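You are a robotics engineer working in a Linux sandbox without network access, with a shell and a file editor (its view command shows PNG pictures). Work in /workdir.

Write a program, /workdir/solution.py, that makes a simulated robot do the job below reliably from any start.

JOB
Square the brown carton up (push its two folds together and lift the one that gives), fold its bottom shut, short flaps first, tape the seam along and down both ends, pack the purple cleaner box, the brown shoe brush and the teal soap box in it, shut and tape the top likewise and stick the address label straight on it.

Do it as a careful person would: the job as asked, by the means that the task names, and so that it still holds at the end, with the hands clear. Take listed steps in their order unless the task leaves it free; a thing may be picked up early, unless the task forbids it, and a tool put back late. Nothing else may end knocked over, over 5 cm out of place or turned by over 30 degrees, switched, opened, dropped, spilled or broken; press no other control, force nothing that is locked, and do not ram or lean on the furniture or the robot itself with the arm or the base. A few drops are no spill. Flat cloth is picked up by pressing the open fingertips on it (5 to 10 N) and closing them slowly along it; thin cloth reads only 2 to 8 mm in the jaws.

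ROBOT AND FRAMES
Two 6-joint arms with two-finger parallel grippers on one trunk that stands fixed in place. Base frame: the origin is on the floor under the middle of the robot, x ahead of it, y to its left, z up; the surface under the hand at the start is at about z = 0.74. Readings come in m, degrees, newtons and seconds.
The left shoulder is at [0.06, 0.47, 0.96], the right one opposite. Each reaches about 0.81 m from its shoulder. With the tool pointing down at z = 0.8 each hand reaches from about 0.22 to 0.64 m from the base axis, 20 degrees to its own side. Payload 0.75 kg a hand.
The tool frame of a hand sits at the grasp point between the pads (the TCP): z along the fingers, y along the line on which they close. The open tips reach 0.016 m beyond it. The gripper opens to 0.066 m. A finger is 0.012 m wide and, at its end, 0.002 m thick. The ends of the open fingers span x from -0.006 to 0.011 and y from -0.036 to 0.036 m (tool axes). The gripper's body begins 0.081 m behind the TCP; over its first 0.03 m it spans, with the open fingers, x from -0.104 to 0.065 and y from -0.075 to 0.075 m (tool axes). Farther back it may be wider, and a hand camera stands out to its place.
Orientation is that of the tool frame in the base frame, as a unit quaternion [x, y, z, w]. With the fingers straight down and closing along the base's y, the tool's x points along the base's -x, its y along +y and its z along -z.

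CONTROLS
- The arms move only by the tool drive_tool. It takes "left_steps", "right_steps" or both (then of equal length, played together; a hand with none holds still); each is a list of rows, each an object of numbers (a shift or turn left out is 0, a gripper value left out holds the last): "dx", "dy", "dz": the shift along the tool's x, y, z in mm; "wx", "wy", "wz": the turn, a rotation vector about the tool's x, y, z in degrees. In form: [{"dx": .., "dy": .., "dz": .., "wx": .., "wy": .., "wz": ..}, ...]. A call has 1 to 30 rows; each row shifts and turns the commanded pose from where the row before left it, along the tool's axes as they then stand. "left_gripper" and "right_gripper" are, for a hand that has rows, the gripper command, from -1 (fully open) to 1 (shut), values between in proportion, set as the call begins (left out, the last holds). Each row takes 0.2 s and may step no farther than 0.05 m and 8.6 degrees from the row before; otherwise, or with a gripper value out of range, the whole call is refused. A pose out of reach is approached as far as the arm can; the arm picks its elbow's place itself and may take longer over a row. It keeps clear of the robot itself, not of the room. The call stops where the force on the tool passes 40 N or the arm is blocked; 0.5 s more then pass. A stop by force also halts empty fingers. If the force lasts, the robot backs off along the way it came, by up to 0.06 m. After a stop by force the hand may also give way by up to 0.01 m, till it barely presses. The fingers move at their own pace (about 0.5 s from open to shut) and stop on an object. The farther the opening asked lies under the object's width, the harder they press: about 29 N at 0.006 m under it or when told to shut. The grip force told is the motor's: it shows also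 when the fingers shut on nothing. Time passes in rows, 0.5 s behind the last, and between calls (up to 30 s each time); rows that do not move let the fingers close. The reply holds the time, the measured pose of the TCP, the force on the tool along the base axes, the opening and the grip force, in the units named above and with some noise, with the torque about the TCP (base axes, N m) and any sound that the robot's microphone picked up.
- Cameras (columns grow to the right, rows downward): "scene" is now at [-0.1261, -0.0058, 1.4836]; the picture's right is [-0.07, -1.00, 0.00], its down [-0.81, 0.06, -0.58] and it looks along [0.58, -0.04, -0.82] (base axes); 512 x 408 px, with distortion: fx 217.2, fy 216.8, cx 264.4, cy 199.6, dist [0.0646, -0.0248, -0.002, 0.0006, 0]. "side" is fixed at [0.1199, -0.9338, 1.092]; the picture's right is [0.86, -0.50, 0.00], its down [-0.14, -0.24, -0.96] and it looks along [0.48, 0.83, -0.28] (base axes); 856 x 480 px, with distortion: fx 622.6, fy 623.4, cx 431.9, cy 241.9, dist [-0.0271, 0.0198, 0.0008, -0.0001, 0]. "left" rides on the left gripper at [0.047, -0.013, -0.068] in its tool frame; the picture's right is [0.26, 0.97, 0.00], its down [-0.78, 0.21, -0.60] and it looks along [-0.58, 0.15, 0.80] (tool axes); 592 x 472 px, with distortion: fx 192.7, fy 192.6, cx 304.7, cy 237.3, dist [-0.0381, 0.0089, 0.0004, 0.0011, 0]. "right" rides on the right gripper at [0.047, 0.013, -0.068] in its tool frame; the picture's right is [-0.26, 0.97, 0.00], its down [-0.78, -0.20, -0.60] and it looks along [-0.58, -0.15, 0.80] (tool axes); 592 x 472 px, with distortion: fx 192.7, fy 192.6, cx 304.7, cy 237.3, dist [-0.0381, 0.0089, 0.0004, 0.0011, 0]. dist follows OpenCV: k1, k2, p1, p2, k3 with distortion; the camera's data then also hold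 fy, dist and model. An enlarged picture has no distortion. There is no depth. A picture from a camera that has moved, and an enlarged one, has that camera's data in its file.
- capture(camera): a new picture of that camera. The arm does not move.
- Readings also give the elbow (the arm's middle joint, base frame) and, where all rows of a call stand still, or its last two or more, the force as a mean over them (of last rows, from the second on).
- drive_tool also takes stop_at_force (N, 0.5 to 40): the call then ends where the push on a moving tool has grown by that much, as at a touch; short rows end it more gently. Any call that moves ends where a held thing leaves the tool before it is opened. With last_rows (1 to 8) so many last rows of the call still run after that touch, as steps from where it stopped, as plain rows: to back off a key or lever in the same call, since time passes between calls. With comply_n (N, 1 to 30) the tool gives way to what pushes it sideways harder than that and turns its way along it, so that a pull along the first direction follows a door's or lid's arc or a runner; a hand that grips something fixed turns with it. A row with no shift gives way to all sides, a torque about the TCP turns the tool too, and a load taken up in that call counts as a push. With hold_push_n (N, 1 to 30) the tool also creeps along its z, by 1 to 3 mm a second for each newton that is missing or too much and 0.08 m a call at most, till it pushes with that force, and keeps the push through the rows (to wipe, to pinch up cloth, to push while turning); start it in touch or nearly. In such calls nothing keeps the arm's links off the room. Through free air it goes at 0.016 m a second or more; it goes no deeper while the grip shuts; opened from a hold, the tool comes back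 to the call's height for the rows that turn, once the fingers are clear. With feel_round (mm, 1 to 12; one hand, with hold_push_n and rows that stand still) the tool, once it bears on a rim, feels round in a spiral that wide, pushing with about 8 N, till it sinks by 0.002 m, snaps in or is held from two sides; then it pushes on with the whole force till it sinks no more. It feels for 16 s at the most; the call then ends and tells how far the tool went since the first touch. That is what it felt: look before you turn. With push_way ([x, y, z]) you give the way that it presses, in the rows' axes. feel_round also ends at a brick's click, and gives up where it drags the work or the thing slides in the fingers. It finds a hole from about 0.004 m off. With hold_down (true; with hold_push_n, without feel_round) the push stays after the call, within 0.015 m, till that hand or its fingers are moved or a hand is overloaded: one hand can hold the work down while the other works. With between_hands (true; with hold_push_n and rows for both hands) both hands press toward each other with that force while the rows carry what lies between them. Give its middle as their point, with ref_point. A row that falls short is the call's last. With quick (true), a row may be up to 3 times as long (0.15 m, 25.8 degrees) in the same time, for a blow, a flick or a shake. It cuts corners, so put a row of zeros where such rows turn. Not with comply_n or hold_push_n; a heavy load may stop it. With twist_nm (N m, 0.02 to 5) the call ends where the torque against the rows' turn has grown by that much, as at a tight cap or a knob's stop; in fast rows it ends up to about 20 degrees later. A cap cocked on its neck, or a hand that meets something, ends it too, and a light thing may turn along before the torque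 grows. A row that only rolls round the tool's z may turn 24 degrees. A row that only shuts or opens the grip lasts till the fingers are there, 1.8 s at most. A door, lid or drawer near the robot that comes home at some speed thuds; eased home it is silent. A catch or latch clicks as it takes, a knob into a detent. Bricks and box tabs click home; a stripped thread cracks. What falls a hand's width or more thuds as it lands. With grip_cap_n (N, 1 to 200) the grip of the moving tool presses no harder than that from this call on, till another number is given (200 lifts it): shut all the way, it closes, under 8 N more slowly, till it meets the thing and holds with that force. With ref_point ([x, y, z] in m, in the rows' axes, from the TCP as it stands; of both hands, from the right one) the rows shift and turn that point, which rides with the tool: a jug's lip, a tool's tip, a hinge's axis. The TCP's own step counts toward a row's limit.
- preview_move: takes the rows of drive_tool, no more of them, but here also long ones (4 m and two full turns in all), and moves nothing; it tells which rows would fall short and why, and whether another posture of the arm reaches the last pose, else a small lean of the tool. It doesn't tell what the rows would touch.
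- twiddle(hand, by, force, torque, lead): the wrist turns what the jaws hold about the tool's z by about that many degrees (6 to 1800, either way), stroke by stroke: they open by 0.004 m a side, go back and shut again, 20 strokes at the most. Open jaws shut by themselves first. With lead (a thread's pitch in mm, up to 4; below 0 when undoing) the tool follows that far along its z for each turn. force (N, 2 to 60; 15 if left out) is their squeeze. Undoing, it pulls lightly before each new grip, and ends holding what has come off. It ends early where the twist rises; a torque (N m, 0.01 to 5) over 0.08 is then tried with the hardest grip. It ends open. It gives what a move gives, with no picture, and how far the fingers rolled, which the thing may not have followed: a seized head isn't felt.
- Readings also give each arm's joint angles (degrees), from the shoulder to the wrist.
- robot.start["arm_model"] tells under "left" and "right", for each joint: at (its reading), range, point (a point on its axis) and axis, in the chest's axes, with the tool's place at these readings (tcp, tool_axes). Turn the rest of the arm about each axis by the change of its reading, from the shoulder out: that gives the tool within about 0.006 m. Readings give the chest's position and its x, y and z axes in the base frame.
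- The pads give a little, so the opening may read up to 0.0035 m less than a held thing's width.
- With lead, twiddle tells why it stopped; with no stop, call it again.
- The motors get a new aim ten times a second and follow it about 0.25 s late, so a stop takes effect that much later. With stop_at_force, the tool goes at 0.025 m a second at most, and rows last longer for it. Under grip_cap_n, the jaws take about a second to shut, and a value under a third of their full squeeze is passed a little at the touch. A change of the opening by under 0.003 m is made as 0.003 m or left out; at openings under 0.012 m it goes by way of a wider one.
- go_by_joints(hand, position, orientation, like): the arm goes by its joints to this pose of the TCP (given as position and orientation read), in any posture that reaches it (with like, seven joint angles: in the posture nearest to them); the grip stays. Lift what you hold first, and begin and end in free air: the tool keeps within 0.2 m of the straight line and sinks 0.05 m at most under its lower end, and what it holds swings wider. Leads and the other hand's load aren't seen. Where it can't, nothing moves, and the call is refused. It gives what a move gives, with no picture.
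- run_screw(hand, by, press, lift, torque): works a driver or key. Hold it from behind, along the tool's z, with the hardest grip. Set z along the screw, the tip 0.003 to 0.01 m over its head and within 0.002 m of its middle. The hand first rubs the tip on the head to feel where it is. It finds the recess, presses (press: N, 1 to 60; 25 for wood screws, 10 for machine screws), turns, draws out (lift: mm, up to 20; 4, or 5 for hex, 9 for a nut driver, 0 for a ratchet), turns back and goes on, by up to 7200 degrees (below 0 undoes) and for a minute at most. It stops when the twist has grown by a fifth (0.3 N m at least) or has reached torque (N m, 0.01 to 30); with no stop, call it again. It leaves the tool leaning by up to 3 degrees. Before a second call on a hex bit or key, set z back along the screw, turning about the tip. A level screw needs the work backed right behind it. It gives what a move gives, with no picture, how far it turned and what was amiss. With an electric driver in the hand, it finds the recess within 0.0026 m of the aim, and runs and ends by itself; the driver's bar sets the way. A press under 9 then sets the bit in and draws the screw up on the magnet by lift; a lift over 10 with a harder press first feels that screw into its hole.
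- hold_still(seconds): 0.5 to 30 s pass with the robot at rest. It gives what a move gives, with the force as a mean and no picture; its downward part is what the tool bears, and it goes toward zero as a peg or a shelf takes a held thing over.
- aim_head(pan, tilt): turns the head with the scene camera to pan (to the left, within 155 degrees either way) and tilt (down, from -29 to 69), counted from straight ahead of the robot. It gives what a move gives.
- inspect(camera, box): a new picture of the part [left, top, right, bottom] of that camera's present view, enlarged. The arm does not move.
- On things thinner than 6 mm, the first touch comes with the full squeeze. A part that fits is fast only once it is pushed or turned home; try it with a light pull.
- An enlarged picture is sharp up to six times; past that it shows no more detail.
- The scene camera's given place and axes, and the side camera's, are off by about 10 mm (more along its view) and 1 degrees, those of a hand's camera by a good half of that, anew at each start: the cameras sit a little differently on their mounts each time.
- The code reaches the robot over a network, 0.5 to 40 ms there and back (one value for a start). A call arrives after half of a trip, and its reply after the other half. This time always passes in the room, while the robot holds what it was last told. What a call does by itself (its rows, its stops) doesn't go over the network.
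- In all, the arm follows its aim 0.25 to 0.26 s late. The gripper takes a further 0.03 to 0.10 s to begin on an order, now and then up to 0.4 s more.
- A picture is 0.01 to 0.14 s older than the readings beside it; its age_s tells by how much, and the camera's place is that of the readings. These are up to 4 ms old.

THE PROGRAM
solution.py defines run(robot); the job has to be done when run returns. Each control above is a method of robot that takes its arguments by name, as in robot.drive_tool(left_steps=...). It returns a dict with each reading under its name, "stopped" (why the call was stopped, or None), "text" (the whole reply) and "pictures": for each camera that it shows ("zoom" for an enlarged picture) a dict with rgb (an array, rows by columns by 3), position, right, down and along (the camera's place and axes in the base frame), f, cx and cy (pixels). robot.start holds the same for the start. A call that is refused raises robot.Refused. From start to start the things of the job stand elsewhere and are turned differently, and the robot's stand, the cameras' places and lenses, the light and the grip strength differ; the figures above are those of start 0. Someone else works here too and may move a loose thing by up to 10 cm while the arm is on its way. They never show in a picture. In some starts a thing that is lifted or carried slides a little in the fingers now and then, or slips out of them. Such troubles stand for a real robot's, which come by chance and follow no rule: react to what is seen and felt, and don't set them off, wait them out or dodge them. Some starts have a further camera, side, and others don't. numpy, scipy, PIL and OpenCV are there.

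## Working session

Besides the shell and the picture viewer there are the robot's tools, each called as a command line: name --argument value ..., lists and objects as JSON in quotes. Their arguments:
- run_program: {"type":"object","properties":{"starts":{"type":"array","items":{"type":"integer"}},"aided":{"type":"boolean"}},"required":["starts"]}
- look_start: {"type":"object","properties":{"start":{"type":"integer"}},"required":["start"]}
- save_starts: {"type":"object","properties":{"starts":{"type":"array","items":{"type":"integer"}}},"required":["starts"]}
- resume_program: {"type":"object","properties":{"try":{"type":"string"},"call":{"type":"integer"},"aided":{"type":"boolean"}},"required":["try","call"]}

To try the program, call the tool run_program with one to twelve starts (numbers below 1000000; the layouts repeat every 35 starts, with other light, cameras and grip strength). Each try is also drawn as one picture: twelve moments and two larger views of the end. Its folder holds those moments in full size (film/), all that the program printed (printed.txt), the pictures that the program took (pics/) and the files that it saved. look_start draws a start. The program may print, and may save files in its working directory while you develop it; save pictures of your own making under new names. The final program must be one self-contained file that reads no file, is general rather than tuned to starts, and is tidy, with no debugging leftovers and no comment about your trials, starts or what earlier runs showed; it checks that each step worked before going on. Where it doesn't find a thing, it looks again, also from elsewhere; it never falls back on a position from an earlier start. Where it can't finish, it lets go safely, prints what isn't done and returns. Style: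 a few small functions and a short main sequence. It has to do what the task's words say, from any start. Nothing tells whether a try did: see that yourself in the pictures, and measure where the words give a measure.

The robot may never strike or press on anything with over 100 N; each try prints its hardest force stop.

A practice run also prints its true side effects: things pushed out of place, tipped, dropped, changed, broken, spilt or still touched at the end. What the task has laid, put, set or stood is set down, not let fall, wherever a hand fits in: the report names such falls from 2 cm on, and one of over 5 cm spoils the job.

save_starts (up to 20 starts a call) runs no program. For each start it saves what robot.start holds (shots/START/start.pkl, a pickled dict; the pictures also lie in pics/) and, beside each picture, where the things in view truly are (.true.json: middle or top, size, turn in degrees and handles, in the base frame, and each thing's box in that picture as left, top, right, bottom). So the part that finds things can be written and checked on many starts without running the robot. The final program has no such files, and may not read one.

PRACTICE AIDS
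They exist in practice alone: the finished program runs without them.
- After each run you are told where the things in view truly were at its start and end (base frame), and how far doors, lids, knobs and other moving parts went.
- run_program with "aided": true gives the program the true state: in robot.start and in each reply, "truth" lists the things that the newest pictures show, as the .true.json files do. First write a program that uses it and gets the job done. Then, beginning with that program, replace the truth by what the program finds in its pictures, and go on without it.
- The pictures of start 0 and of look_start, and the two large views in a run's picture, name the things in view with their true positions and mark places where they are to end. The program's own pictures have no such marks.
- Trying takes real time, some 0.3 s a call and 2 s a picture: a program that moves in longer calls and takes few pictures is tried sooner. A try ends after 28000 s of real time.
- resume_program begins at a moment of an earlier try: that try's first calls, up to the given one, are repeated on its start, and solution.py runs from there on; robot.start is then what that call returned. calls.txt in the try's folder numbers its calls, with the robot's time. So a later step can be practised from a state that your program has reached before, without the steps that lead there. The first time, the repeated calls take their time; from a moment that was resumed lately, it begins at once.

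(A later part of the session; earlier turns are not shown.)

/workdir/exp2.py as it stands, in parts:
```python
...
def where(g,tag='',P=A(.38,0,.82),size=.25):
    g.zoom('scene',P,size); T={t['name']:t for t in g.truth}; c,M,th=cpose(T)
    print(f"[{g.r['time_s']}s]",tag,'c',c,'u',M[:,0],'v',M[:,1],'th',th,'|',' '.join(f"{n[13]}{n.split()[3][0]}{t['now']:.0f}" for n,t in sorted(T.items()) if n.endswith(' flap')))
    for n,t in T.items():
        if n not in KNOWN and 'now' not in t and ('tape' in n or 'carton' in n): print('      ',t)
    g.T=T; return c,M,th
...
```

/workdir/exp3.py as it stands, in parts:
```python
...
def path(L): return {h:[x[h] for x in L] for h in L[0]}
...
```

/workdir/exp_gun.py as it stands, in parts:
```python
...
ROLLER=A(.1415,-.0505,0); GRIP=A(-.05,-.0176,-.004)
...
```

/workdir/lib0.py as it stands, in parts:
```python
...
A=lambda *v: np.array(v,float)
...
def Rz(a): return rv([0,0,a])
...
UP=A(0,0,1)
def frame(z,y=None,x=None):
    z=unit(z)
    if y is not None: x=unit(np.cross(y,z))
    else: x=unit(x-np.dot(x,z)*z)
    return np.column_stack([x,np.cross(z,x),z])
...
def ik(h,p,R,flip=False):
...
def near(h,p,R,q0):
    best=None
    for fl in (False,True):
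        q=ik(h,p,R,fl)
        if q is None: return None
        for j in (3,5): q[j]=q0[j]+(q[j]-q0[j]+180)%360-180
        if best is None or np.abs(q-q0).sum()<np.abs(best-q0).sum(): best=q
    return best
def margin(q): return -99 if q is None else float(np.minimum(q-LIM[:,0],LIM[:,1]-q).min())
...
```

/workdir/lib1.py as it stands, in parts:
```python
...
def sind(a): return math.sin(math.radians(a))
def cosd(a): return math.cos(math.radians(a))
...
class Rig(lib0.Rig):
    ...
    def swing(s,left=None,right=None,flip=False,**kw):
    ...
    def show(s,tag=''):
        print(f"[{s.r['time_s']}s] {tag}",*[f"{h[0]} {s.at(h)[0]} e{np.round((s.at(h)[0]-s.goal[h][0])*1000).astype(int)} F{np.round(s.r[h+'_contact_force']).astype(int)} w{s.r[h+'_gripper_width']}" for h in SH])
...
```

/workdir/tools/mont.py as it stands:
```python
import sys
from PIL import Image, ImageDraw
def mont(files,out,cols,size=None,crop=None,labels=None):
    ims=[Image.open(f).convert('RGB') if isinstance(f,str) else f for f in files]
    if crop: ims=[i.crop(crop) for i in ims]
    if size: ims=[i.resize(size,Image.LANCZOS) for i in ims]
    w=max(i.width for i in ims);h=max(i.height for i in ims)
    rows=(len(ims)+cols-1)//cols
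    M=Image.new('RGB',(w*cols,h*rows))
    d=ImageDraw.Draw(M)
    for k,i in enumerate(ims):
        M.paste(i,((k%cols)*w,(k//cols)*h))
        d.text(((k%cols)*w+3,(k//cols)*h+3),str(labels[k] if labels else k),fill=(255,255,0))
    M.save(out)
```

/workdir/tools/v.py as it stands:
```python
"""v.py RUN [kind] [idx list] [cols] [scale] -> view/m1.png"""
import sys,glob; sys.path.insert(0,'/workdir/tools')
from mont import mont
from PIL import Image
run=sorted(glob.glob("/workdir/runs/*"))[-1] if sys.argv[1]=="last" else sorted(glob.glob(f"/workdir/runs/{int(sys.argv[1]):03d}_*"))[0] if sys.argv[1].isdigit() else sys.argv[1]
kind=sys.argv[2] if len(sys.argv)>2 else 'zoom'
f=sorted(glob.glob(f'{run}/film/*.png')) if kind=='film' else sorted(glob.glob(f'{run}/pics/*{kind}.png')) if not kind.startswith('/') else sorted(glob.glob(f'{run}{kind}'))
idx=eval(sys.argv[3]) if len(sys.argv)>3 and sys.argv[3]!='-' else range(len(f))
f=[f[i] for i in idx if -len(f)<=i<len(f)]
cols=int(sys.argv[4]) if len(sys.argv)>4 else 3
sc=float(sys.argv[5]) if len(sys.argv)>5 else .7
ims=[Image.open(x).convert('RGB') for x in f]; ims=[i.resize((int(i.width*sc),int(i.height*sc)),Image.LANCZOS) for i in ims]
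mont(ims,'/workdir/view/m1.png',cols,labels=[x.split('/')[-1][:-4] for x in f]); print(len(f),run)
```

resume_program --try "026_start5" --call 63 --aided true

```text
start 5: the program ran to its end; ended at 114 s after 25 calls; force stops 0; side effects: none; picture: runs/033_start5/film.png
truly, at the start (base frame, m): brown carton middle [0.474, -0.001, 0.742], turned -88.0 degrees; purple cleaner box middle [0.288, 0.168, 0.761], turned -93.0 degrees; brown carton inside top [0.434, -0.002, 0.818], turned -88.0 degrees; brown shoe brush middle [0.436, 0.203, 0.756], turned -80.0 degrees; teal soap box middle [0.297, 0.042, 0.754], turned -168.0 degrees; address label middle [0.595, 0.175, 0.815], turned -94.0 degrees; brown carton front bottom flap middle [0.39, -0.003, 0.742], turned to 0.0 degrees (shut 90.0, open 0.0); brown carton back bottom flap middle [0.394, -0.153, 0.751], turned to 0.0 degrees (shut 90.0, open 0.0); brown carton left bottom flap middle [0.393, 0.032, 0.748], turned to 0.0 degrees (shut 90.0, open 0.0); brown carton left wall middle [0.473, 0.034, 0.748], turned to 2.0 degrees (shut 90.0, open 0.0); brown carton back wall middle [0.478, -0.151, 0.751], turned to 178.0 degrees (shut 90.0, open 0.0); label feeder middle [0.633, 0.172, 0.777], turned -94.0 degrees; brown carton left top flap middle [0.553, 0.036, 0.748], turned to 0.0 degrees (shut 90.0, open 0.0); brown carton front top flap middle [0.557, 0.001, 0.742], turned to 0.0 degrees (shut 90.0, open 0.0); brown carton back top flap middle [0.561, -0.149, 0.751], turned to 0.0 degrees (shut 90.0, open 0.0); folded teal t-shirt middle [0.428, 0.513, 0.771], turned -89.0 degrees
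truly, at the end (base frame, m): brown carton middle [0.332, -0.017, 0.861], turned -89.0 degrees; purple cleaner box middle [0.309, 0.352, 0.761], turned 179.0 degrees; brown carton inside top [0.408, -0.016, 0.901], turned -89.0 degrees; brown shoe brush middle [0.449, 0.349, 0.756], turned 1.0 degrees; teal soap box middle [0.568, 0.348, 0.754], turned -179.0 degrees; address label middle [0.595, 0.175, 0.815], turned -94.0 degrees; brown carton right bottom flap middle [0.41, -0.125, 0.941], turned to 1.4 degrees (shut 90.0, open 0.0); brown carton left bottom flap middle [0.407, 0.098, 0.941], turned to -1.0 degrees (shut 90.0, open 0.0); brown carton front bottom flap middle [0.332, -0.017, 0.945], turned to 0.0 degrees (shut 90.0, open 0.0); brown carton right wall middle [0.41, -0.126, 0.861], turned to 91.2 degrees (shut 90.0, open 0.0); brown carton left wall middle [0.407, 0.097, 0.861], turned to 91.2 degrees (shut 90.0, open 0.0); brown carton back bottom flap middle [0.485, -0.012, 0.945], turned to 0.2 degrees (shut 90.0, open 0.0); brown carton back wall middle [0.485, -0.012, 0.861], turned to 88.8 degrees (shut 90.0, open 0.0); brown carton right top flap middle [0.41, -0.126, 0.782], turned to 0.3 degrees (shut 90.0, open 0.0); brown carton left top flap middle [0.407, 0.097, 0.782], turned to 0.0 degrees (shut 90.0, open 0.0); brown carton front top flap middle [0.332, -0.017, 0.778], turned to 1.2 degrees (shut 90.0, open 0.0)
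truly, parts that move: brown carton front bottom flap turns from 90 (shut) to 0 (open) degrees: 0 at the start, 0 to 0.7 on the way, 0 at the end; brown carton back bottom flap turns from 90 (shut) to 0 (open) degrees: 0 at the start, -0.9 to 0.2 on the way, 0.2 at the end; brown carton left bottom flap turns from 90 (shut) to 0 (open) degrees: 0 at the start, -3.7 to 1.4 on the way, -1 at the end; brown carton left wall turns from 90 (shut) to 0 (open) degrees: 2 at the start, 2 to 94.5 on the way, 91.2 at the end; brown carton back wall turns from 90 (shut) to 0 (open) degrees: 178 at the start, 85.5 to 178 on the way, 88.8 at the end; brown carton left top flap turns from 90 (shut) to 0 (open) degrees: 0 at the start, 0 to 0 on the way, 0 at the end; brown carton front top flap turns from 90 (shut) to 0 (open) degrees: 0 at the start, 0 to 12.4 on the way, 1.2 at the end; brown carton back top flap turns from 90 (shut) to 0 (open) degrees: 0 at the start, 0 to 0.1 on the way, 0.1 at the end
state from /workdir/runs/026_start5/rig.pkl
[91.4s] start c [0.381 0.003 0.819] u [-0.173 -0.985 -0.002] v [ 0.985 -0.173  0.001] th 92.6 | bb0 bt0 lb-0 lt0 rb0 rt0
[99.1s] pre l [0.264 0.136 0.831] e[ 1 -2 -1] F[-4  9  3] w0.035 r [ 0.226 -0.083  0.831] e[ 1  0 -1] F[ -1 -11   2] w0.035
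[99.1s] pre c [0.382 0.004 0.819] u [-0.167 -0.986 -0.002] v [ 0.986 -0.167  0.001] th 92.6 | bb-1 bt0 fb1 lb-0 lt0 rb0 rt0
[101.6s] in c [0.388 0.003 0.819] u [-0.163 -0.987  0.   ] v [ 0.987 -0.163 -0.003] th 91.1 | bb-1 bt0 fb1 lb-0 lt0 rb0 rt0
[103.2s] pinched l [0.299 0.132 0.835] e[1 0 4] F[  4 -12   0] w0.0024 r [ 0.261 -0.09   0.83 ] e[ 2 -1 -1] F[2 4 6] w0.0024
[103.2s] pinched c [ 0.386 -0.002  0.819] u [-0.159 -0.987 -0.   ] v [ 0.987 -0.159  0.002] th 89.6 | bb-1 bt0 fb1 lb-2 lt0 rb2 rt0
[104.4s] lift l [0.294 0.129 0.904] e[2 0 3] F[-1  0 -8] w0.0024 r [ 0.259 -0.093  0.904] e[0 0 2] F[-2  0 -8] w0.0024
[104.4s] lift c [ 0.379 -0.006  0.868] u [-0.164 -0.986  0.013] v [ 0.966 -0.163 -0.203] th 89.5 | bb-1 bt0 fb1 lb-1 lt0 rb2 rt0
[105.8s] mid l [0.292 0.12  0.965] e[ 0  0 -1] F[-7 10 -4] w0.0024 r [ 0.272 -0.102  0.965] e[-1  1  0] F[ -7 -11  -4] w0.0024
[105.8s] mid c [ 0.362 -0.009  0.889] u [-0.117 -0.992  0.042] v [ 0.8   -0.119 -0.588] th 89.3 | bb-1 bt0 fb1 lb1 lt0 rb2 rt0
[107.5s] up l [0.316 0.112 1.002] e[-1  0  0] F[-14  12  -7] w0.0024 r [ 0.316 -0.111  1.002] e[ 0  1 -1] F[-15 -11  -6] w0.0024
[107.5s] up c [ 0.338 -0.012  0.893] u [ 0.002 -0.997  0.076] v [ 0.317 -0.071 -0.946] th 88.5 | bb-1 bt0 fb1 lb1 lt0 rb1 rt0
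[109.3s] weak l [0.352 0.112 0.998] e[ 3  0 -1] F[-15  12  -5] w0.0038 r [ 0.351 -0.113  1.   ] e[ 2 -1  0] F[-18 -14  -6] w0.0032
[109.3s] weak c [ 0.372 -0.014  0.89 ] u [-0.007 -0.996  0.084] v [ 0.312 -0.082 -0.947] th 88.4 | bb-1 bt0 fb1 lb-0 lt0 rb-0 rt0
[111.1s] down l [0.35  0.112 0.973] e[1 0 4] F[ 5 -5 11] w0.0038 r [ 0.349 -0.114  0.97 ] e[ 1 -2  0] F[ 6  6 11] w0.0049
[111.1s] down c [ 0.365 -0.009  0.871] u [-0.014 -1.    -0.001] v [ 0.24  -0.003 -0.971] th 94.5 | bb-1 fb1 ft12 lb-4 lt0 rb2 rt0
[114.0s] free c [ 0.409 -0.014  0.861] u [ 0.013 -1.    -0.   ] v [-0.001  0.    -1.   ] th 91.2 | bb0 fb0 ft1 lb-1 lt0 rb1 rt0
```

```bash
cd /workdir; python tools/v.py last zoom "[2,3,5,7,8,9]" 3 .8; tail -12 runs/033_start5/calls.txt
```

```text
6 /workdir/runs/033_start5
77 104.4 s inspect
78 105.8 s drive_tool
79 105.8 s inspect
80 107.5 s drive_tool
81 107.6 s inspect
82 109.3 s drive_tool
83 109.3 s inspect
84 111.1 s drive_tool
85 111.1 s inspect
86 112.5 s drive_tool
87 114.0 s drive_tool
88 114.0 s inspect
```

View /workdir/view/m1.png

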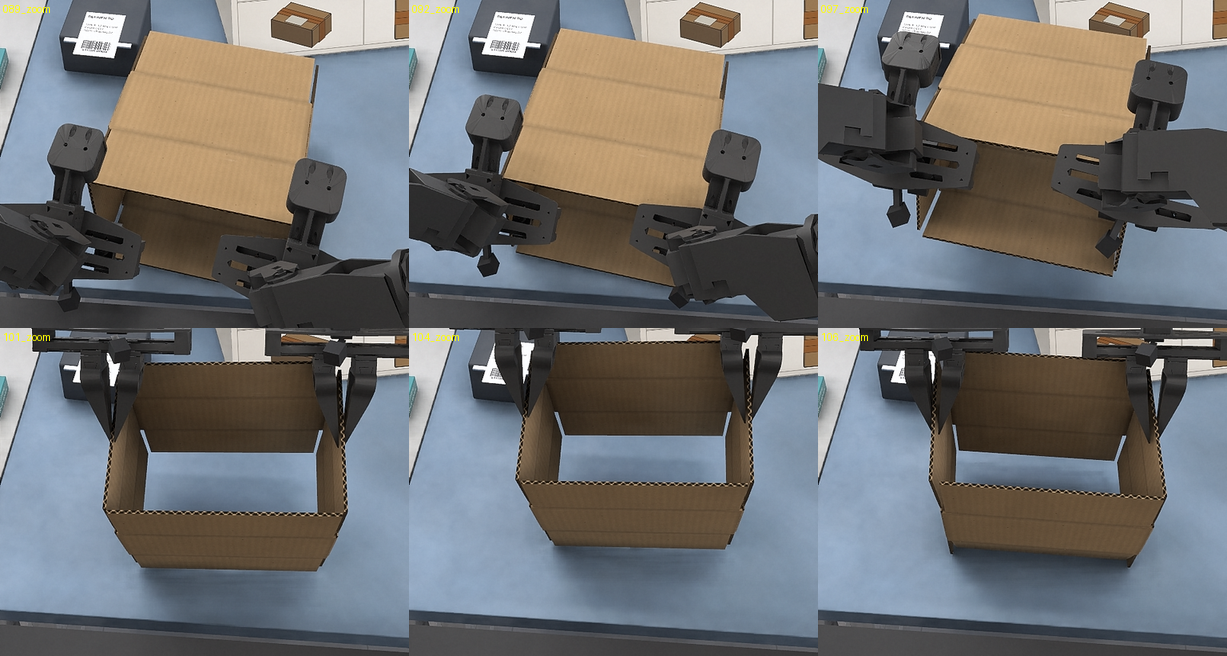

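```bash
cd /workdir
cat > exp4.py <<'E'
from exp3 import *
def hinge(c,yaw,s,short,rim):
    """hinge point and inward direction of a flap; s=-1/+1 side along u (short) or across (long)"""
    u=Rz(yaw)@A(1,0,0); d=u if short else np.cross(UP,u)
    return A(c[0],c[1],rim)+s*d*(.110 if short else .075),-s*d
def onflap(H,inw,ang,r,tilt,off=.005,side=0):
    e=UP*cosd(ang)+inw*sind(ang); n=UP*sind(ang)-inw*cosd(ang); t=np.cross(UP,inw)
    z=inw*sind(tilt)-UP*cosd(tilt); x=t if t[0]<0 else -t
    return tip(H+e*r+n*off+t*side,frame(z,x=x))
def shorts(c,yaw,rim,angs,r=.055,off=.005,tilt=None):
    return {h:onflap(*hinge(c,yaw,s,True,rim),a,r,np.interp(a,[0,90,140],[40,28,20]) if tilt is None else tilt,off) for h,s,a in(('left',-1,angs[0]),('right',1,angs[1]))}
E
cat > solution.py <<'E'
import sys
sys.path.insert(0,'/workdir')
from exp4 import *
@guard
def run(robot):
    g=Rig(robot); c,M,th=where(g,'start'); yaw=-89; rim=Z+.121+.042
    S=lambda a,b=None,**k:shorts(c,yaw,rim,(a,a if b is None else b),**k)
    g.go(**{h:(g.goal[h][0]+A(0,s*.06,.0),None) for h,s in(('left',1),('right',-1))},lg_=1,rg=1)
    g.swing(**S(-25,r=.08)); g.go(**S(-15),settle=1); where(g,'pre')
    def trial(a,b,t,a0=0):
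        g.go(**path([S(a0+(a-a0)*k,a0+(b-a0)*k) for k in np.linspace(0,1,7)]),mm=20); g.show('in'); where(g,'in')
        if t: g.r=robot.hold_still(seconds=t); where(g,'held')
        g.go(**path([S(a+(a0-15-a)*k,b+(a0-15-b)*k) for k in np.linspace(0,1,7)]),mm=20); where(g,'off')
        g.r=robot.hold_still(seconds=4); where(g,'later')
    trial(60,95,0); trial(95,120,0); trial(95,140,10); trial(140,140,25,20)
E
```

```text
(no output)
```

resume_program --try "033_start5" --call 88 --aided true

```text
start 5: the program ran to its end; ended at 195 s after 35 calls; force stops 0; side effects: none; picture: runs/034_start5/film.png
truly, at the start (base frame, m): brown carton middle [0.474, -0.001, 0.742], turned -88.0 degrees; purple cleaner box middle [0.288, 0.168, 0.761], turned -93.0 degrees; brown carton inside top [0.434, -0.002, 0.818], turned -88.0 degrees; brown shoe brush middle [0.436, 0.203, 0.756], turned -80.0 degrees; teal soap box middle [0.297, 0.042, 0.754], turned -168.0 degrees; address label middle [0.595, 0.175, 0.815], turned -94.0 degrees; brown carton front bottom flap middle [0.39, -0.003, 0.742], turned to 0.0 degrees (shut 90.0, open 0.0); brown carton back bottom flap middle [0.394, -0.153, 0.751], turned to 0.0 degrees (shut 90.0, open 0.0); brown carton left bottom flap middle [0.393, 0.032, 0.748], turned to 0.0 degrees (shut 90.0, open 0.0); brown carton left wall middle [0.473, 0.034, 0.748], turned to 2.0 degrees (shut 90.0, open 0.0); brown carton back wall middle [0.478, -0.151, 0.751], turned to 178.0 degrees (shut 90.0, open 0.0); label feeder middle [0.633, 0.172, 0.777], turned -94.0 degrees; brown carton left top flap middle [0.553, 0.036, 0.748], turned to 0.0 degrees (shut 90.0, open 0.0); brown carton front top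 flap middle [0.557, 0.001, 0.742], turned to 0.0 degrees (shut 90.0, open 0.0); brown carton back top flap middle [0.561, -0.149, 0.751], turned to 0.0 degrees (shut 90.0, open 0.0); folded teal t-shirt middle [0.428, 0.513, 0.771], turned -89.0 degrees
truly, at the end (base frame, m): brown carton middle [0.329, -0.019, 0.861], turned -90.0 degrees; purple cleaner box middle [0.309, 0.352, 0.761], turned 179.0 degrees; brown carton inside top [0.406, -0.019, 0.901], turned -90.0 degrees; brown shoe brush middle [0.449, 0.349, 0.756], turned 1.0 degrees; teal soap box middle [0.568, 0.348, 0.754], turned -179.0 degrees; address label middle [0.595, 0.175, 0.815], turned -94.0 degrees; brown carton right bottom flap middle [0.406, -0.094, 0.911], turned to 77.5 degrees (shut 90.0, open 0.0); brown carton left bottom flap middle [0.406, 0.054, 0.909], turned to 81.9 degrees (shut 90.0, open 0.0); brown carton right wall middle [0.406, -0.132, 0.861], turned to 89.5 degrees (shut 90.0, open 0.0); brown carton left wall middle [0.406, 0.092, 0.861], turned to 89.5 degrees (shut 90.0, open 0.0); brown carton back bottom flap middle [0.483, -0.02, 0.945], turned to -0.4 degrees (shut 90.0, open 0.0); brown carton front bottom flap middle [0.329, -0.019, 0.945], turned to -0.3 degrees (shut 90.0, open 0.0); brown carton back wall middle [0.483, -0.02, 0.861], turned to 90.5 degrees (shut 90.0, open 0.0); brown carton right top flap middle [0.406, -0.131, 0.782], turned to 0.3 degrees (shut 90.0, open 0.0); brown carton left top flap middle [0.406, 0.092, 0.782], turned to 0.0 degrees (shut 90.0, open 0.0); brown carton back top flap middle [0.483, -0.02, 0.778], turned to -0.4 degrees (shut 90.0, open 0.0)
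truly, parts that move: brown carton front bottom flap turns from 90 (shut) to 0 (open) degrees: 0 at the start, -0.3 to 0.7 on the way, -0.3 at the end; brown carton back bottom flap turns from 90 (shut) to 0 (open) degrees: 0 at the start, -1.1 to 0 on the way, -0.4 at the end; brown carton left bottom flap turns from 90 (shut) to 0 (open) degrees: 0 at the start, -3.6 to 135.4 on the way, 81.9 at the end; brown carton left wall turns from 90 (shut) to 0 (open) degrees: 2 at the start, 2 to 93.8 on the way, 89.5 at the end; brown carton back wall turns from 90 (shut) to 0 (open) degrees: 178 at the start, 86.2 to 178 on the way, 90.5 at the end; brown carton left top flap turns from 90 (shut) to 0 (open) degrees: 0 at the start, 0 to 0 on the way, 0 at the end; brown carton front top flap turns from 90 (shut) to 0 (open) degrees: 0 at the start, 0 to 0.1 on the way, 0.1 at the end; brown carton back top flap turns from 90 (shut) to 0 (open) degrees: 0 at the start, -0.6 to 1.2 on the way, -0.4 at the end
   -0.  ] v [-0.001  0.    -1.   ] th 90.3 | bb-1 fb-0 ft0 lb-1 lt0 rb1 rt0
[118.3s] pre c [ 0.409 -0.012  0.861] u [ 0.03 -1.   -0.  ] v [-0.001  0.    -1.   ] th 90.3 | bb-1 fb-0 ft0 lb-1 lt0 rb1 rt0
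[120.4s] in l [0.411 0.065 0.949] e[4 5 1] F[-11  15   0] w0.0 r [ 0.414 -0.076  0.922] e[ 4 -2  4] F[-10 -12   4] w0.0
[120.4s] in c [ 0.41  -0.01   0.861] u [ 0.035 -0.999 -0.   ] v [ 0.001  0.    -1.   ] th 88.9 | bb-1 bt1 fb-0 lb55 lt0 rb92 rt0
[122.4s] off c [ 0.407 -0.015  0.861] u [ 0.019 -1.    -0.   ] v [ 0.001  0.    -1.   ] th 89.2 | bb-1 bt0 fb-0 lb26 lt0 rb46 rt0
[127.0s] later c [ 0.407 -0.015  0.861] u [ 0.019 -1.    -0.   ] v [ 0.001  0.    -1.   ] th 89.2 | bb-1 bt0 fb-0 lb26 lt0 rb46 rt0
[129.2s] in l [0.409 0.05  0.923] e[1 0 5] F[-11  11   2] w0.0 r [ 0.413 -0.076  0.901] e[3 2 6] F[-12 -11   3] w0.0
[129.2s] in c [ 0.408 -0.017  0.861] u [ 0.024 -1.    -0.   ] v [ 0.001  0.    -1.   ] th 88.9 | bb-1 bt1 fb-0 lb85 lt0 rb112 rt0
[132.3s] off c [ 0.406 -0.019  0.861] u [ 0.011 -1.    -0.   ] v [ 0.001  0.    -1.   ] th 89.6 | bb-1 bt0 fb-0 lb42 lt0 rb57 rt0
[136.9s] later c [ 0.406 -0.019  0.861] u [ 0.011 -1.    -0.   ] v [ 0.001  0.    -1.   ] th 89.6 | bb-1 bt0 fb-0 lb42 lt0 rb57 rt0
[140.5s] in l [0.408 0.049 0.921] e[1 0 4] F[-8 10  2] w0.0 r [ 0.412 -0.084  0.886] e[2 4 7] F[-3 -2 10] w0.0
[140.5s] in c [ 0.407 -0.018  0.861] u [ 0.009 -1.    -0.   ] v [ 0.001  0.    -1.   ] th 89.4 | bb-1 bt0 fb-0 lb86 lt0 rb129 rt0
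[151.1s] held c [ 0.407 -0.018  0.861] u [ 0.009 -1.     0.   ] v [ 0.001 -0.    -1.   ] th 89.5 | bb-1 bt0 fb-0 lb87 lt0 rb129 rt0
[154.3s] off c [ 0.407 -0.019  0.861] u [ 0.003 -1.     0.   ] v [ 0.001 -0.    -1.   ] th 89.7 | bb-1 bt0 fb-0 lb51 lt0 rb78 rt0
[158.8s] later c [ 0.407 -0.019  0.861] u [ 0.003 -1.     0.   ] v [ 0.001 -0.    -1.   ] th 89.7 | bb-1 bt0 fb-0 lb51 lt0 rb78 rt0
[161.2s] in l [0.407 0.06  0.882] e[-1 -4  3] F[ 3 -3  6] w0.0 r [ 0.412 -0.084  0.887] e[2 5 8] F[ 9 10 14] w0.0
[161.2s] in c [ 0.407 -0.019  0.861] u [ 0.009 -1.     0.   ] v [ 0.001 -0.    -1.   ] th 89.5 | bb-1 bt0 fb-0 lb134 lt0 rb127 rt0
[186.8s] held c [ 0.406 -0.02   0.861] u [ 0.005 -1.     0.   ] v [ 0.001 -0.    -1.   ] th 89.5 | bb-0 bt-1 fb-0 lb135 lt0 rb128 rt0
[190.0s] off c [ 0.406 -0.02   0.861] u [ 0.001 -1.     0.   ] v [ 0.001 -0.    -1.   ] th 89.5 | bb-0 bt-0 fb-0 lb82 lt0 rb78 rt0
[194.5s] later c [ 0.406 -0.02   0.861] u [ 0.001 -1.     0.   ] v [ 0.001 -0.    -1.   ] th 89.5 | bb-0 bt-0 fb-0 lb82 lt0 rb78 rt0
```

```bash
cd /workdir
cat > /tmp/k.py <<'E'
import sys; sys.path.insert(0,'/workdir')
from exp3 import *
from exp_gun import ROLLER
def gunR(gam,psi):
    t=Rz(psi)@A(1,0,0); a=-(UP*cosd(gam)+t*sind(gam)); c=np.cross(UP,t)
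    return np.column_stack([a,np.cross(c,a),c])
def hand(P,G,beta,ga):
    R=G@frame(A(sind(beta),0,-cosd(beta)),y=A(0,1,0)); return P+G@(A(ga,-.0176,0)-ROLLER),R
print(gunR(0,90))
for beta,ga in((41,-.05),(70,-.075),(0,-.05)):
  for cx in(.33,.38,.43):
    for cy in(0,-.06,-.12):
      out=[]
      for psi in range(-210,-59,15):
        t=Rz(psi)@A(1,0,0); best=-99
        for sy in(0,180):
          for fl in(0,1):
            m=99;q=None
            for top in(.911,.836):
              c=A(cx,cy,top);q=None
              for P,gam in((c-.126*t-UP*.06,0),(c-.126*t+UP*.012,0),(c+UP*.012,30),(c+.126*t+UP*.012,55),(c+.126*t-UP*.06,55),(c+.126*t-UP*.06,15)):
                p,R=hand(P,gunR(gam,psi),beta,ga); R=R@Rz(sy)
                q=ik('right',p,R,fl) if q is None else near('right',p,R,q)
                m=min(m,margin(q))
                if q is None: break
            best=max(best,m)
        out.append('%3d'%best if best>0 else '  .')
      print(beta,cx,'%5.2f'%cy,' '.join(out))
print('            ',' '.join('%3d'%-p for p in range(-210,-59,15)))
E
python /tmp/k.py
```

```text
[[-0. -0. -1.]
 [-0. -1.  0.]
 [-1.  0.  0.]]
41 0.33  0.00  20  37   .   .   .   .   .   .   .   .   .
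41 0.33 -0.06  31  45   9   .   .   .   .   .   .   .   .
41 0.33 -0.12  32  44  17   9   .   .   .   .   .   .   .
41 0.38  0.00  22  32   .   .   .   .   .   .   .   .   .
41 0.38 -0.06  33  39   .   .   .   .   .   .   .   .   .
41 0.38 -0.12  41  44  26   .   .   .   .   .   .   .   .
41 0.43  0.00  23   .   .   .   .   .   .   .   .   .   .
41 0.43 -0.06  33   .   .   .   .   .   .   .   .   .   .
41 0.43 -0.12  42  35   .   .   .   .   .   .   .   .   .
70 0.33  0.00   .   .   .   .   .   .   .   .   .   .   .
70 0.33 -0.06   .   .   .   .   .   .   .   .   .   .   .
70 0.33 -0.12  15  22   .   .   .   .   .   .   .   .   .
70 0.38  0.00   .   .   .   .   .   .   .   .   .   .   .
70 0.38 -0.06   .   .   .   .   .   .   .   .   .   .   .
70 0.38 -0.12  21   .   .   .   .   .   .   .   .   .   .
70 0.43  0.00   .   .   .   .   .   .   .   .   .   .   .
70 0.43 -0.06   .   .   .   .   .   .   .   .   .   .   .
70 0.43 -0.12   .   .   .   .   .   .   .   .   .   .   .
0 0.33  0.00  28  35  25  11   .   .   .   .   .   .   .
0 0.33 -0.06  34  31  21  18   .   .   .   .   .   .   .
0 0.33 -0.12  31  23  10   8  12   .   .   .   .   .   .
0 0.38  0.00  29  28  16   .   .   .   .   .   .   .   .
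0 0.38 -0.06  35  32  22   6   .   .   .   .   .   .   .
0 0.38 -0.12  33  23  15  13   .   .   .   .   .   .   .
0 0.43  0.00  28  21   .   .   .   .   .   .   .   .   .
0 0.43 -0.06  35  25  11   .   .   .   .   .   .   .   .
0 0.43 -0.12  35  25  16   .   .   .   .   .   .   .   .
             210 195 180 165 150 135 120 105  90  75  60
```

```bash
cd /workdir; sed -i 's/range(-210,-59,15)/range(-300,-164,15)/g; s/(70,-.075),(0,-.05))/(55,-.06),(20,-.05))/; s/-p for p/(p+360) for p/' /tmp/k.py; python /tmp/k.py; python tools/layouts.py 2>/dev/null | head -5; sed -n 1,28p tools/layouts.py
```

```text
[[-0. -0. -1.]
 [-0. -1.  0.]
 [-1.  0.  0.]]
41 0.33  0.00   .   .   .   .   .   .  20  37   .   .
41 0.33 -0.06   .   .   .   .   .  12  31  45   9   .
41 0.33 -0.12   .   .   .   .   .  25  32  44  17   9
41 0.38  0.00   .   .   .   .   .   .  22  32   .   .
41 0.38 -0.06   .   .   .   .   .  14  33  39   .   .
41 0.38 -0.12   .   .   .   .   .  26  41  44  26   .
41 0.43  0.00   .   .   .   .   .   .  23   .   .   .
41 0.43 -0.06   .   .   .   .   .  14  33   .   .   .
41 0.43 -0.12   .   .   .   .   .  27  42  35   .   .
55 0.33  0.00   .   .   .   .   .   .   .  19   .   .
55 0.33 -0.06   .   .   .   .   .   .  24  41   .   .
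55 0.33 -0.12   .   .   .   .   .  16  34  45  34   .
55 0.38  0.00   .   .   .   .   .   .   .   .   .   .
55 0.38 -0.06   .   .   .   .   .   .  26   .   .   .
55 0.38 -0.12   .   .   .   .   .  18  37  38   .   .
55 0.43  0.00   .   .   .   .   .   .   .   .   .   .
55 0.43 -0.06   .   .   .   .   .   .  19   .   .   .
55 0.43 -0.12   .   .   .   .   .  19  38   .   .   .
20 0.33  0.00   .   .   .   .   .   9  27  40  30   .
20 0.33 -0.06   .   .   .   .   .  22  35  43  30  14
20 0.33 -0.12   .   .   .   .  17  31  41   9  15   3
20 0.38  0.00   .   .   .   .   .  11  29  34  20   .
20 0.38 -0.06   .   .   .   .   .  23  36   .  19   .
20 0.38 -0.12   .   .   .   .  18  32  43   .  17   6
20 0.43  0.00   .   .   .   .   .  11  29  25   .   .
20 0.43 -0.06   .   .   .   .   .  23  37  31   .   .
20 0.43 -0.12   .   .   .   .  18  32  44  34  19   .
              60  75  90 105 120 135 150 165 180 195
import json,glob,sys,math,numpy as np,cv2
def things(s):
    T={}
    for f in glob.glob(f'/workdir/shots/{s}/pics/*.true.json'):
        for t in json.load(open(f))['things']: T[t['name']]=t
    return T
def rect(c,yaw,a0,a1,b0,b1):
    a=np.array([math.cos(math.radians(yaw)),math.sin(math.radians(yaw))]); b=np.array([-a[1],a[0]])
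    return np.array([c[:2]+a*x+b*y for x,y in((a0,b0),(a1,b0),(a1,b1),(a0,b1))])
if __name__=='__main__':
    S=240; W,H=int(1.1*S),int(.62*S); out=np.full((H*7,W*5,3),255,np.uint8)
    for s in range(35):
        im=np.full((H,W,3),255,np.uint8); T=things(s)
        px=lambda P:np.int32(np.stack([(.35-P[...,1])*S,(.8-P[...,0])*S],-1))
        for y in(-.47,0): cv2.line(im,px(np.array([.18,y])),px(np.array([.8,y])),(225,225,225))
        for x in(.3,.5): cv2.line(im,px(np.array([x,.35])),px(np.array([x,-.75])),(225,225,225))
        col={'purple cleaner box':(160,40,140),'brown shoe brush':(20,50,100),'teal soap box':(150,150,0),'label feeder':(60,60,60),'address label':(220,220,220)}
        for n,t in T.items():
            if 'moves' in t or 'centre' not in t: continue
            c=np.array(t['centre']); a,b=t['size'][0]/2,t['size'][1]/2
            if n=='brown carton': cv2.fillPoly(im,[px(rect(c,t['yaw'],-.11,.26,-.121,.121))],(120,170,215))
            elif n=='red tape gun':
                for r in((-.1535,-.025,-.029,-.006),(-.02,.087,-.044,.0625),(.08,.1535,-.0625,-.02)): cv2.fillPoly(im,[px(rect(c,t['yaw'],*r))],(40,40,220))
            elif n in col: cv2.fillPoly(im,[px(rect(c,t['yaw'],-a,a,-b,b))],col[n])
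            else: cv2.polylines(im,[px(rect(c,t['yaw'],-a,a,-b,b))],True,(0,150,0))
        cv2.putText(im,str(s),(2,14),0,.5,(0,0,0)); cv2.rectangle(im,(0,0),(W-1,H-1),(0,0,0))
        out[s//5*H:s//5*H+H,s%5*W:s%5*W+W]=im
    cv2.imwrite('/workdir/view/m1.png',out)
```

```bash
cd /workdir
cat > exp4.py <<'E'
from exp3 import *
def axes(yaw): u=Rz(yaw)@A(1,0,0); return u,np.cross(UP,u)
def hinge(c,yaw,s,short,rim):
    """hinge point and inward direction of a flap; s=-1/+1 side along u (short) or across (long)"""
    d=axes(yaw)[0 if short else 1]
    return A(c[0],c[1],rim)+s*d*(.110 if short else .075),-s*d
def onflap(H,inw,ang,r,tilt,x,off=.005,side=0):
    e=UP*cosd(ang)+inw*sind(ang); n=UP*sind(ang)-inw*cosd(ang); t=np.cross(UP,inw)
    z=inw*sind(tilt)-UP*cosd(tilt)
    return tip(H+e*r+n*off+t*side,frame(z,x=x))
def shorts(c,yaw,rim,angs,r=.055,off=.005):
    u,w=axes(yaw)
    return {'left':onflap(*hinge(c,yaw,-1,True,rim),angs[0],r,np.interp(angs[0],[0,90,140],[40,32,28]),-w,off),
            'right':onflap(*hinge(c,yaw,1,True,rim),angs[1],r,np.interp(angs[1],[0,90,140],[0,8,14]),-w,off+np.interp(angs[1],[0,60],[.008,0]))}
def longs(c,yaw,rim,angs,r=.06,off=.005,side=0):
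    u,w=axes(yaw)
    return {h:onflap(*hinge(c,yaw,s,False,rim),a,r,45,-u,off,side) for h,s,a in(('left',1,angs[0]),('right',-1,angs[1]))}
def turn(g,c,yaw,to,yaw2):
    def P(c,yaw,up=0):
        u,w=axes(yaw); return {h:tip(A(c[0],c[1],Z+.121+.092+up)+s*u*.112,frame(-UP*cosd(a)-w*sind(a),x=-w)) for h,s,a in(('left',-1,10),('right',1,-25))}
    g.go(**P(c,yaw,.045),lg_=gap(.04),rg=gap(.04),settle=1); g.go(**P(c,yaw),mm=20); g.go(lg_=1,rg=1,wait=3); where(g,'pinched')
    g.go(**path([P(c[:2]+(np.array(to)-c[:2])*k,yaw+(yaw2-yaw)*k,.02) for k in np.linspace(0,1,8)]),mm=25); where(g,'turned')
    g.go(**P(to,yaw2,.002),mm=6); g.go(lg_=gap(.04),rg=gap(.04),wait=2); g.go(**P(to,yaw2,.045),mm=25)
E
cat > solution.py <<'E'
import sys
sys.path.insert(0,'/workdir')
from exp4 import *
def standing(g,tag=''):
    c,M,th=where(g,tag,A(.38,-.05,.86)); return c,math.degrees(math.atan2(M[1,0],M[0,0]))
@guard
def run(robot):
    g=Rig(robot); c,yaw=standing(g,'start'); rim=Z+.121+.042
    turn(g,c,yaw,(.39,-.08),-22); c,yaw=standing(g,'free')
    S=lambda a,**k:shorts(c,yaw,rim,(a,a),**k)
    g.go(**S(-15,r=.10),lg_=1,rg=1); g.go(**S(-15),settle=1); standing(g,'pre')
    g.go(**path([S(a) for a in np.linspace(0,125,7)]),mm=20); g.show('in'); standing(g,'in')
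    g.r=robot.hold_still(seconds=8)
    g.go(**path([S(a) for a in (90,60,30)]+[S(0,r=.11)]),mm=30); c,yaw=standing(g,'off')
    L=lambda a,**k:longs(c,yaw,rim+.004,(a,a),**k)
    g.swing(**L(-25,r=.13)); g.go(**L(-15),settle=1); standing(g,'pre')
    for a in (10,20,35,60,90): g.go(**L(a),mm=8); g.show(); standing(g,str(a))
E
python - <<'E'
from exp4 import *
c=A(.39,-.08); rim=.903
for a in(-15,0,60,125): print(a,[ik(h,*P) for h,P in shorts(c,-22,rim,(a,a)).items()])
print([ik(h,*P) for h,P in shorts(c,-22,rim,(-15,-15),r=.1).items()])
for a in(-15,0,60,90): print(a,[ik(h,*P) for h,P in longs(c,-22,rim,(a,a)).items()])
E
```

```text
-15 [array([ 79.714,  22.839,  85.191, -41.135,  55.695, 166.693]), None]
0 [array([ 78.248,  24.091,  82.544, -40.23 ,  55.842, 164.309]), array([ 37.759,  50.644,  25.828,   0.   , 103.527, -30.241])]
60 [array([ 71.991,  32.604,  70.473, -31.234,  57.16 , 152.622]), array([ 41.227,  41.448,  47.64 ,   4.768,  93.308, -26.598])]
125 [array([ 70.272,  38.261,  70.056, -26.614,  54.367, 150.659]), array([ 39.123,  45.759,  51.831,  10.668,  88.399, -29.735])]
[array([ 80.965,  19.508,  81.822, -38.76 ,  61.612, 162.745]), None]
-15 [array([37.109, 38.513, 60.105, 45.472, 73.25 ,  4.569]), array([ 34.012,  -6.152, 126.653,  51.744,  30.224,  16.893])]
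0 [array([38.699, 39.453, 57.776, 45.058, 73.109,  6.757]), array([ 35.658,  -4.213, 123.734,  49.688,  29.741,  20.217])]
60 [array([44.115, 45.216, 52.187, 44.487, 69.201, 10.657]), array([ 40.487,   6.418, 116.109,  51.591,  24.636,  20.878])]
90 [array([45.12 , 47.673, 53.259, 45.386, 66.002,  8.72 ]), array([ 41.272,  11.163, 116.17 ,  60.595,  21.411,  11.59 ])]
```

```bash
cd /workdir; python - <<'E'
s=open('exp4.py').read()
s=s.replace("def onflap(H,inw,ang,r,tilt,x,off=.005,side=0):","def onflap(H,inw,ang,r,tilt,x,off=.005,side=0,lean=0):")
s=s.replace("z=inw*sind(tilt)-UP*cosd(tilt)\n","z=(inw*sind(tilt)-UP*cosd(tilt))*cosd(lean)-x*sind(lean)\n")
s=s.replace("off+np.interp(angs[1],[0,60],[.008,0]))","off+np.interp(angs[1],[0,60],[.008,0]),lean=np.interp(angs[1],[30,110],[25,3]))")
open('exp4.py','w').write(s)
E
sed -i 's/(.39,-.08)/(.38,-.10)/' solution.py
python - <<'E'
from exp4 import *
c=A(.38,-.10); rim=.903
for a in(-15,0,60,125): print(a,[ik(h,*P) for h,P in shorts(c,-22,rim,(a,a)).items()])
print([ik(h,*P) for h,P in shorts(c,-22,rim,(-15,-15),r=.1).items()])
for a in(-15,0,60,90): print(a,[ik(h,*P) for h,P in longs(c,-22,rim,(a,a)).items()])
E
```

```text
-15 [array([ 81.331,  26.264,  79.628, -40.516,  58.325, 166.423]), array([ 29.569,  24.785,  76.49 ,  17.68 ,  59.876, -44.81 ])]
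0 [array([ 79.894,  27.535,  76.9  , -39.663,  58.547, 164.076]), array([ 30.898,  22.879,  78.517,  17.234,  59.37 , -43.411])]
60 [array([ 73.719,  36.179,  64.234, -30.927,  60.314, 152.708]), array([ 36.85 ,  23.88 ,  79.462,  14.336,  65.468, -35.061])]
125 [array([ 72.009,  41.669,  63.814, -26.261,  57.644, 150.932]), array([ 37.526,  38.245,  65.653,  12.22 ,  79.96 , -32.699])]
[array([ 82.555,  23.167,  76.118, -38.448,  64.186, 162.684]), array([ 28.484,  25.216,  67.425,  16.806,  68.442, -43.112])]
-15 [array([39.465, 39.651, 58.065, 45.098, 72.228,  6.958]), array([ 31.652,  -9.641, 130.388,  52.936,  31.682,  14.102])]
0 [array([41.02 , 40.8  , 55.348, 44.581, 72.251,  9.268]), array([ 33.52 ,  -7.712, 127.615,  51.155,  30.929,  17.29 ])]
60 [array([46.297, 47.335, 48.232, 43.652, 69.011, 13.691]), array([ 38.953,   3.057, 120.6  ,  54.381,  24.982,  16.882])]
90 [array([47.273, 49.834, 49.16 , 44.476, 65.876, 11.864]), array([ 39.828,   7.983, 120.818,  64.327,  21.74 ,   6.619])]
```

resume_program --try "033_start5" --call 88 --aided true

```text
start 5: the program ran to its end; ended at 157 s after 31 calls; force stops 1, the hardest at 40 N; side effects: pk carton back bottom is still touched; pk carton front bottom is still touched; picture: runs/035_start5/film.png
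truly, at the start (base frame, m): brown carton middle [0.474, -0.001, 0.742], turned -88.0 degrees; purple cleaner box middle [0.288, 0.168, 0.761], turned -93.0 degrees; brown carton inside top [0.434, -0.002, 0.818], turned -88.0 degrees; brown shoe brush middle [0.436, 0.203, 0.756], turned -80.0 degrees; teal soap box middle [0.297, 0.042, 0.754], turned -168.0 degrees; address label middle [0.595, 0.175, 0.815], turned -94.0 degrees; brown carton front bottom flap middle [0.39, -0.003, 0.742], turned to 0.0 degrees (shut 90.0, open 0.0); brown carton back bottom flap middle [0.394, -0.153, 0.751], turned to 0.0 degrees (shut 90.0, open 0.0); brown carton left bottom flap middle [0.393, 0.032, 0.748], turned to 0.0 degrees (shut 90.0, open 0.0); brown carton left wall middle [0.473, 0.034, 0.748], turned to 2.0 degrees (shut 90.0, open 0.0); brown carton back wall middle [0.478, -0.151, 0.751], turned to 178.0 degrees (shut 90.0, open 0.0); label feeder middle [0.633, 0.172, 0.777], turned -94.0 degrees; brown carton left top flap middle [0.553, 0.036, 0.748], turned to 0.0 degrees (shut 90.0, open 0.0); brown carton front top flap middle [0.557, 0.001, 0.742], turned to 0.0 degrees (shut 90.0, open 0.0); brown carton back top flap middle [0.561, -0.149, 0.751], turned to 0.0 degrees (shut 90.0, open 0.0); folded teal t-shirt middle [0.428, 0.513, 0.771], turned -89.0 degrees
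truly, at the end (base frame, m): brown carton middle [0.357, -0.172, 0.861], turned -30.0 degrees; purple cleaner box middle [0.309, 0.352, 0.761], turned 179.0 degrees; brown carton inside top [0.395, -0.106, 0.901], turned -30.0 degrees; brown shoe brush middle [0.449, 0.349, 0.756], turned 1.0 degrees; teal soap box middle [0.568, 0.348, 0.754], turned -179.0 degrees; address label middle [0.595, 0.175, 0.815], turned -94.0 degrees; brown carton front bottom flap middle [0.359, -0.167, 0.945], turned to 8.5 degrees (shut 90.0, open 0.0); brown carton back bottom flap middle [0.433, -0.044, 0.945], turned to 7.0 degrees (shut 90.0, open 0.0); brown carton back wall middle [0.435, -0.04, 0.861], turned to 90.4 degrees (shut 90.0, open 0.0); brown carton right bottom flap middle [0.461, -0.144, 0.916], turned to 70.8 degrees (shut 90.0, open 0.0); brown carton left bottom flap middle [0.331, -0.068, 0.913], turned to 74.9 degrees (shut 90.0, open 0.0); brown carton right wall middle [0.492, -0.162, 0.861], turned to 89.6 degrees (shut 90.0, open 0.0); brown carton left wall middle [0.299, -0.049, 0.861], turned to 89.6 degrees (shut 90.0, open 0.0); brown carton front top flap middle [0.356, -0.172, 0.778], turned to -1.1 degrees (shut 90.0, open 0.0); brown carton back top flap middle [0.435, -0.041, 0.778], turned to 1.5 degrees (shut 90.0, open 0.0); brown carton right top flap middle [0.492, -0.162, 0.782], turned to 0.3 degrees (shut 90.0, open 0.0)
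truly, parts that move: brown carton front bottom flap turns from 90 (shut) to 0 (open) degrees: 0 at the start, -1.4 to 9 on the way, 8.5 at the end; brown carton back bottom flap turns from 90 (shut) to 0 (open) degrees: 0 at the start, -1.4 to 7.8 on the way, 7 at the end; brown carton left bottom flap turns from 90 (shut) to 0 (open) degrees: 0 at the start, -2.1 to 126.6 on the way, 74.9 at the end; brown carton left wall turns from 90 (shut) to 0 (open) degrees: 2 at the start, 2 to 90.3 on the way, 89.6 at the end; brown carton back wall turns from 90 (shut) to 0 (open) degrees: 178 at the start, 89.7 to 178 on the way, 90.4 at the end; brown carton left top flap turns from 90 (shut) to 0 (open) degrees: 0 at the start, 0 to 0 on the way, 0 at the end; brown carton front top flap turns from 90 (shut) to 0 (open) degrees: 0 at the start, -1.1 to 0.8 on the way, -1.1 at the end; brown carton back top flap turns from 90 (shut) to 0 (open) degrees: 0 at the start, 0 to 3.6 on the way, 1.5 at the end
state from /workdir/runs/033_start5/rig.pkl
[114.0s] start c [ 0.409 -0.012  0.861] u [ 0.03 -1.   -0.  ] v [-0.001  0.    -1.   ] th 90.3 | bb-1 fb-0 ft0 lb-1 lt0 rb1 rt0
[119.5s] pinched c [ 0.408 -0.017  0.861] u [ 0.03  -1.    -0.001] v [ 0.001  0.001 -1.   ] th 88.7 | bb-1 fb-0 ft0 lb-2 lt0 rb-0 rt0
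[123.2s] turned c [ 0.374 -0.109  0.879] u [ 0.934 -0.358 -0.013] v [-0.03  -0.04  -0.999] th 87.3 | bb-1 fb-0 ft0 lb-1 lt0 rb-1 rt0
[128.3s] free c [ 0.372 -0.11   0.861] u [ 0.93  -0.368 -0.   ] v [ 0.     0.001 -1.   ] th 86.6 | bb-1 bt1 fb-0 lb-1 lt0 rb-1 rt0
[132.0s] pre c [ 0.372 -0.109  0.861] u [ 0.93  -0.368  0.   ] v [-0.    -0.001 -1.   ] th 86.6 | bb-1 fb-0 ft0 lb-1 lt0 rb-1 rt0
[135.0s] in l [ 0.306 -0.084  0.893] e[-1  0  4] F[ 2 -6  9] w0.0 r [ 0.434 -0.137  0.898] e[ 1 -3  7] F[-14 -11   2] w0.0
[135.0s] in c [ 0.37  -0.119  0.861] u [ 0.944 -0.33  -0.   ] v [ 0.     0.001 -1.   ] th 87.3 | bb-1 bt2 fb-1 lb122 lt0 rb118 rt0
[146.1s] off c [ 0.37  -0.118  0.861] u [ 0.945 -0.328  0.   ] v [-0.    -0.001 -1.   ] th 87.4 | bb-1 fb-1 ft0 lb75 lt0 rb70 rt0
[152.9s] pre c [ 0.383 -0.111  0.861] u [ 0.894 -0.449 -0.001] v [-0.001  0.001 -1.   ] th 87.4 | bb1 bt1 fb-1 ft1 lb75 lt0 rb70
[154.3s]  l [ 0.402 -0.036  0.977] e[ 6  5 -1] F[-15  19  -1] w0.0 r [ 0.346 -0.195  0.977] e[ 2 -1 -2] F[-10 -11   0] w0.0
[154.3s] 10 c [ 0.371 -0.116  0.861] u [ 0.932 -0.362  0.001] v [ 0.001 -0.    -1.   ] th 89.7 | bb7 bt1 fb8 ft1 lb75 rb70 rt0
[155.3s]  l [ 0.413 -0.036  0.977] e[20 16  0] F[-7 27  3] w0.0 r [ 0.352 -0.191  0.977] e[ 5 -7  0] F[-15 -25   6] w0.0
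[155.3s] 20 c [ 0.38  -0.114  0.861] u [ 0.914 -0.405  0.001] v [ 0.001 -0.    -1.   ] th 89.7 | bb8 bt1 fb9 ft0 lb75 rb71 rt0
   STOP stopped in row 2 (left hand): the force on the tool passed its limit at 40 N (the readings are from after the stop); the commanded pose is now the measured one
HALT stopped in row 2 (left hand): the force on the tool passed its limit at 40 N (the readings are from after the stop); the commanded pose is now the measured one
```

```bash
cd /workdir
grep -n "146.1\|128.3" runs/035_start5/calls.txt
cat >> exp4.py <<'E'
def standing(g,tag=''):
    c,M,th=where(g,tag,A(.38,-.08,.86)); return c,math.degrees(math.atan2(M[1,0],M[0,0]))
def wedge(c,yaw,z,off=-.035):
    u,w=axes(yaw); return tip(A(c[0],c[1],z)+w*off,frame(-UP,x=w))
def fold_longs(g,rim):
    c,yaw=standing(g,'start')
    L=lambda a,**k:longs(c,yaw,rim+.004,(a,a),**k)
    g.go(left=(g.goal['left'][0]+A(-.02,.05,.04),None))
    g.swing(left=L(-35,r=.14)['left'],right=wedge(c,yaw,rim+.11),rg=-1)
    g.go(left=L(-15)['left'],right=wedge(c,yaw,rim+.03),settle=1); standing(g,'pre')
    g.go(right=wedge(c,yaw,rim-.012),mm=10); g.show(); standing(g,'wedged')
    for a in (20,60,90): g.go(left=[L(x)['left'] for x in(a-15,a)],mm=12); g.show(); standing(g,str(a))
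    g.go(right=wedge(c,yaw,rim+.11)); g.swing(right=L(-35,r=.14)['right'],rg=1); g.go(right=L(-15)['right'],settle=1); standing(g,'pre')
    g.go(right=[L(a)['right'] for a in(10,35,60,90)],mm=15); g.show(); standing(g,'both')
    g.go(**L(105),mm=8); g.r=g.robot.hold_still(seconds=8); g.show(); standing(g,'held')
    g.go(**path([L(70),L(30,r=.09)])); standing(g,'off')
E
cat > solution.py <<'E'
import sys
sys.path.insert(0,'/workdir')
from exp4 import *
@guard
def run(robot):
    g=Rig(robot); fold_longs(g,Z+.163)
E
```

```text
100:100 128.3 s drive_tool
109:109 146.1 s drive_tool
```

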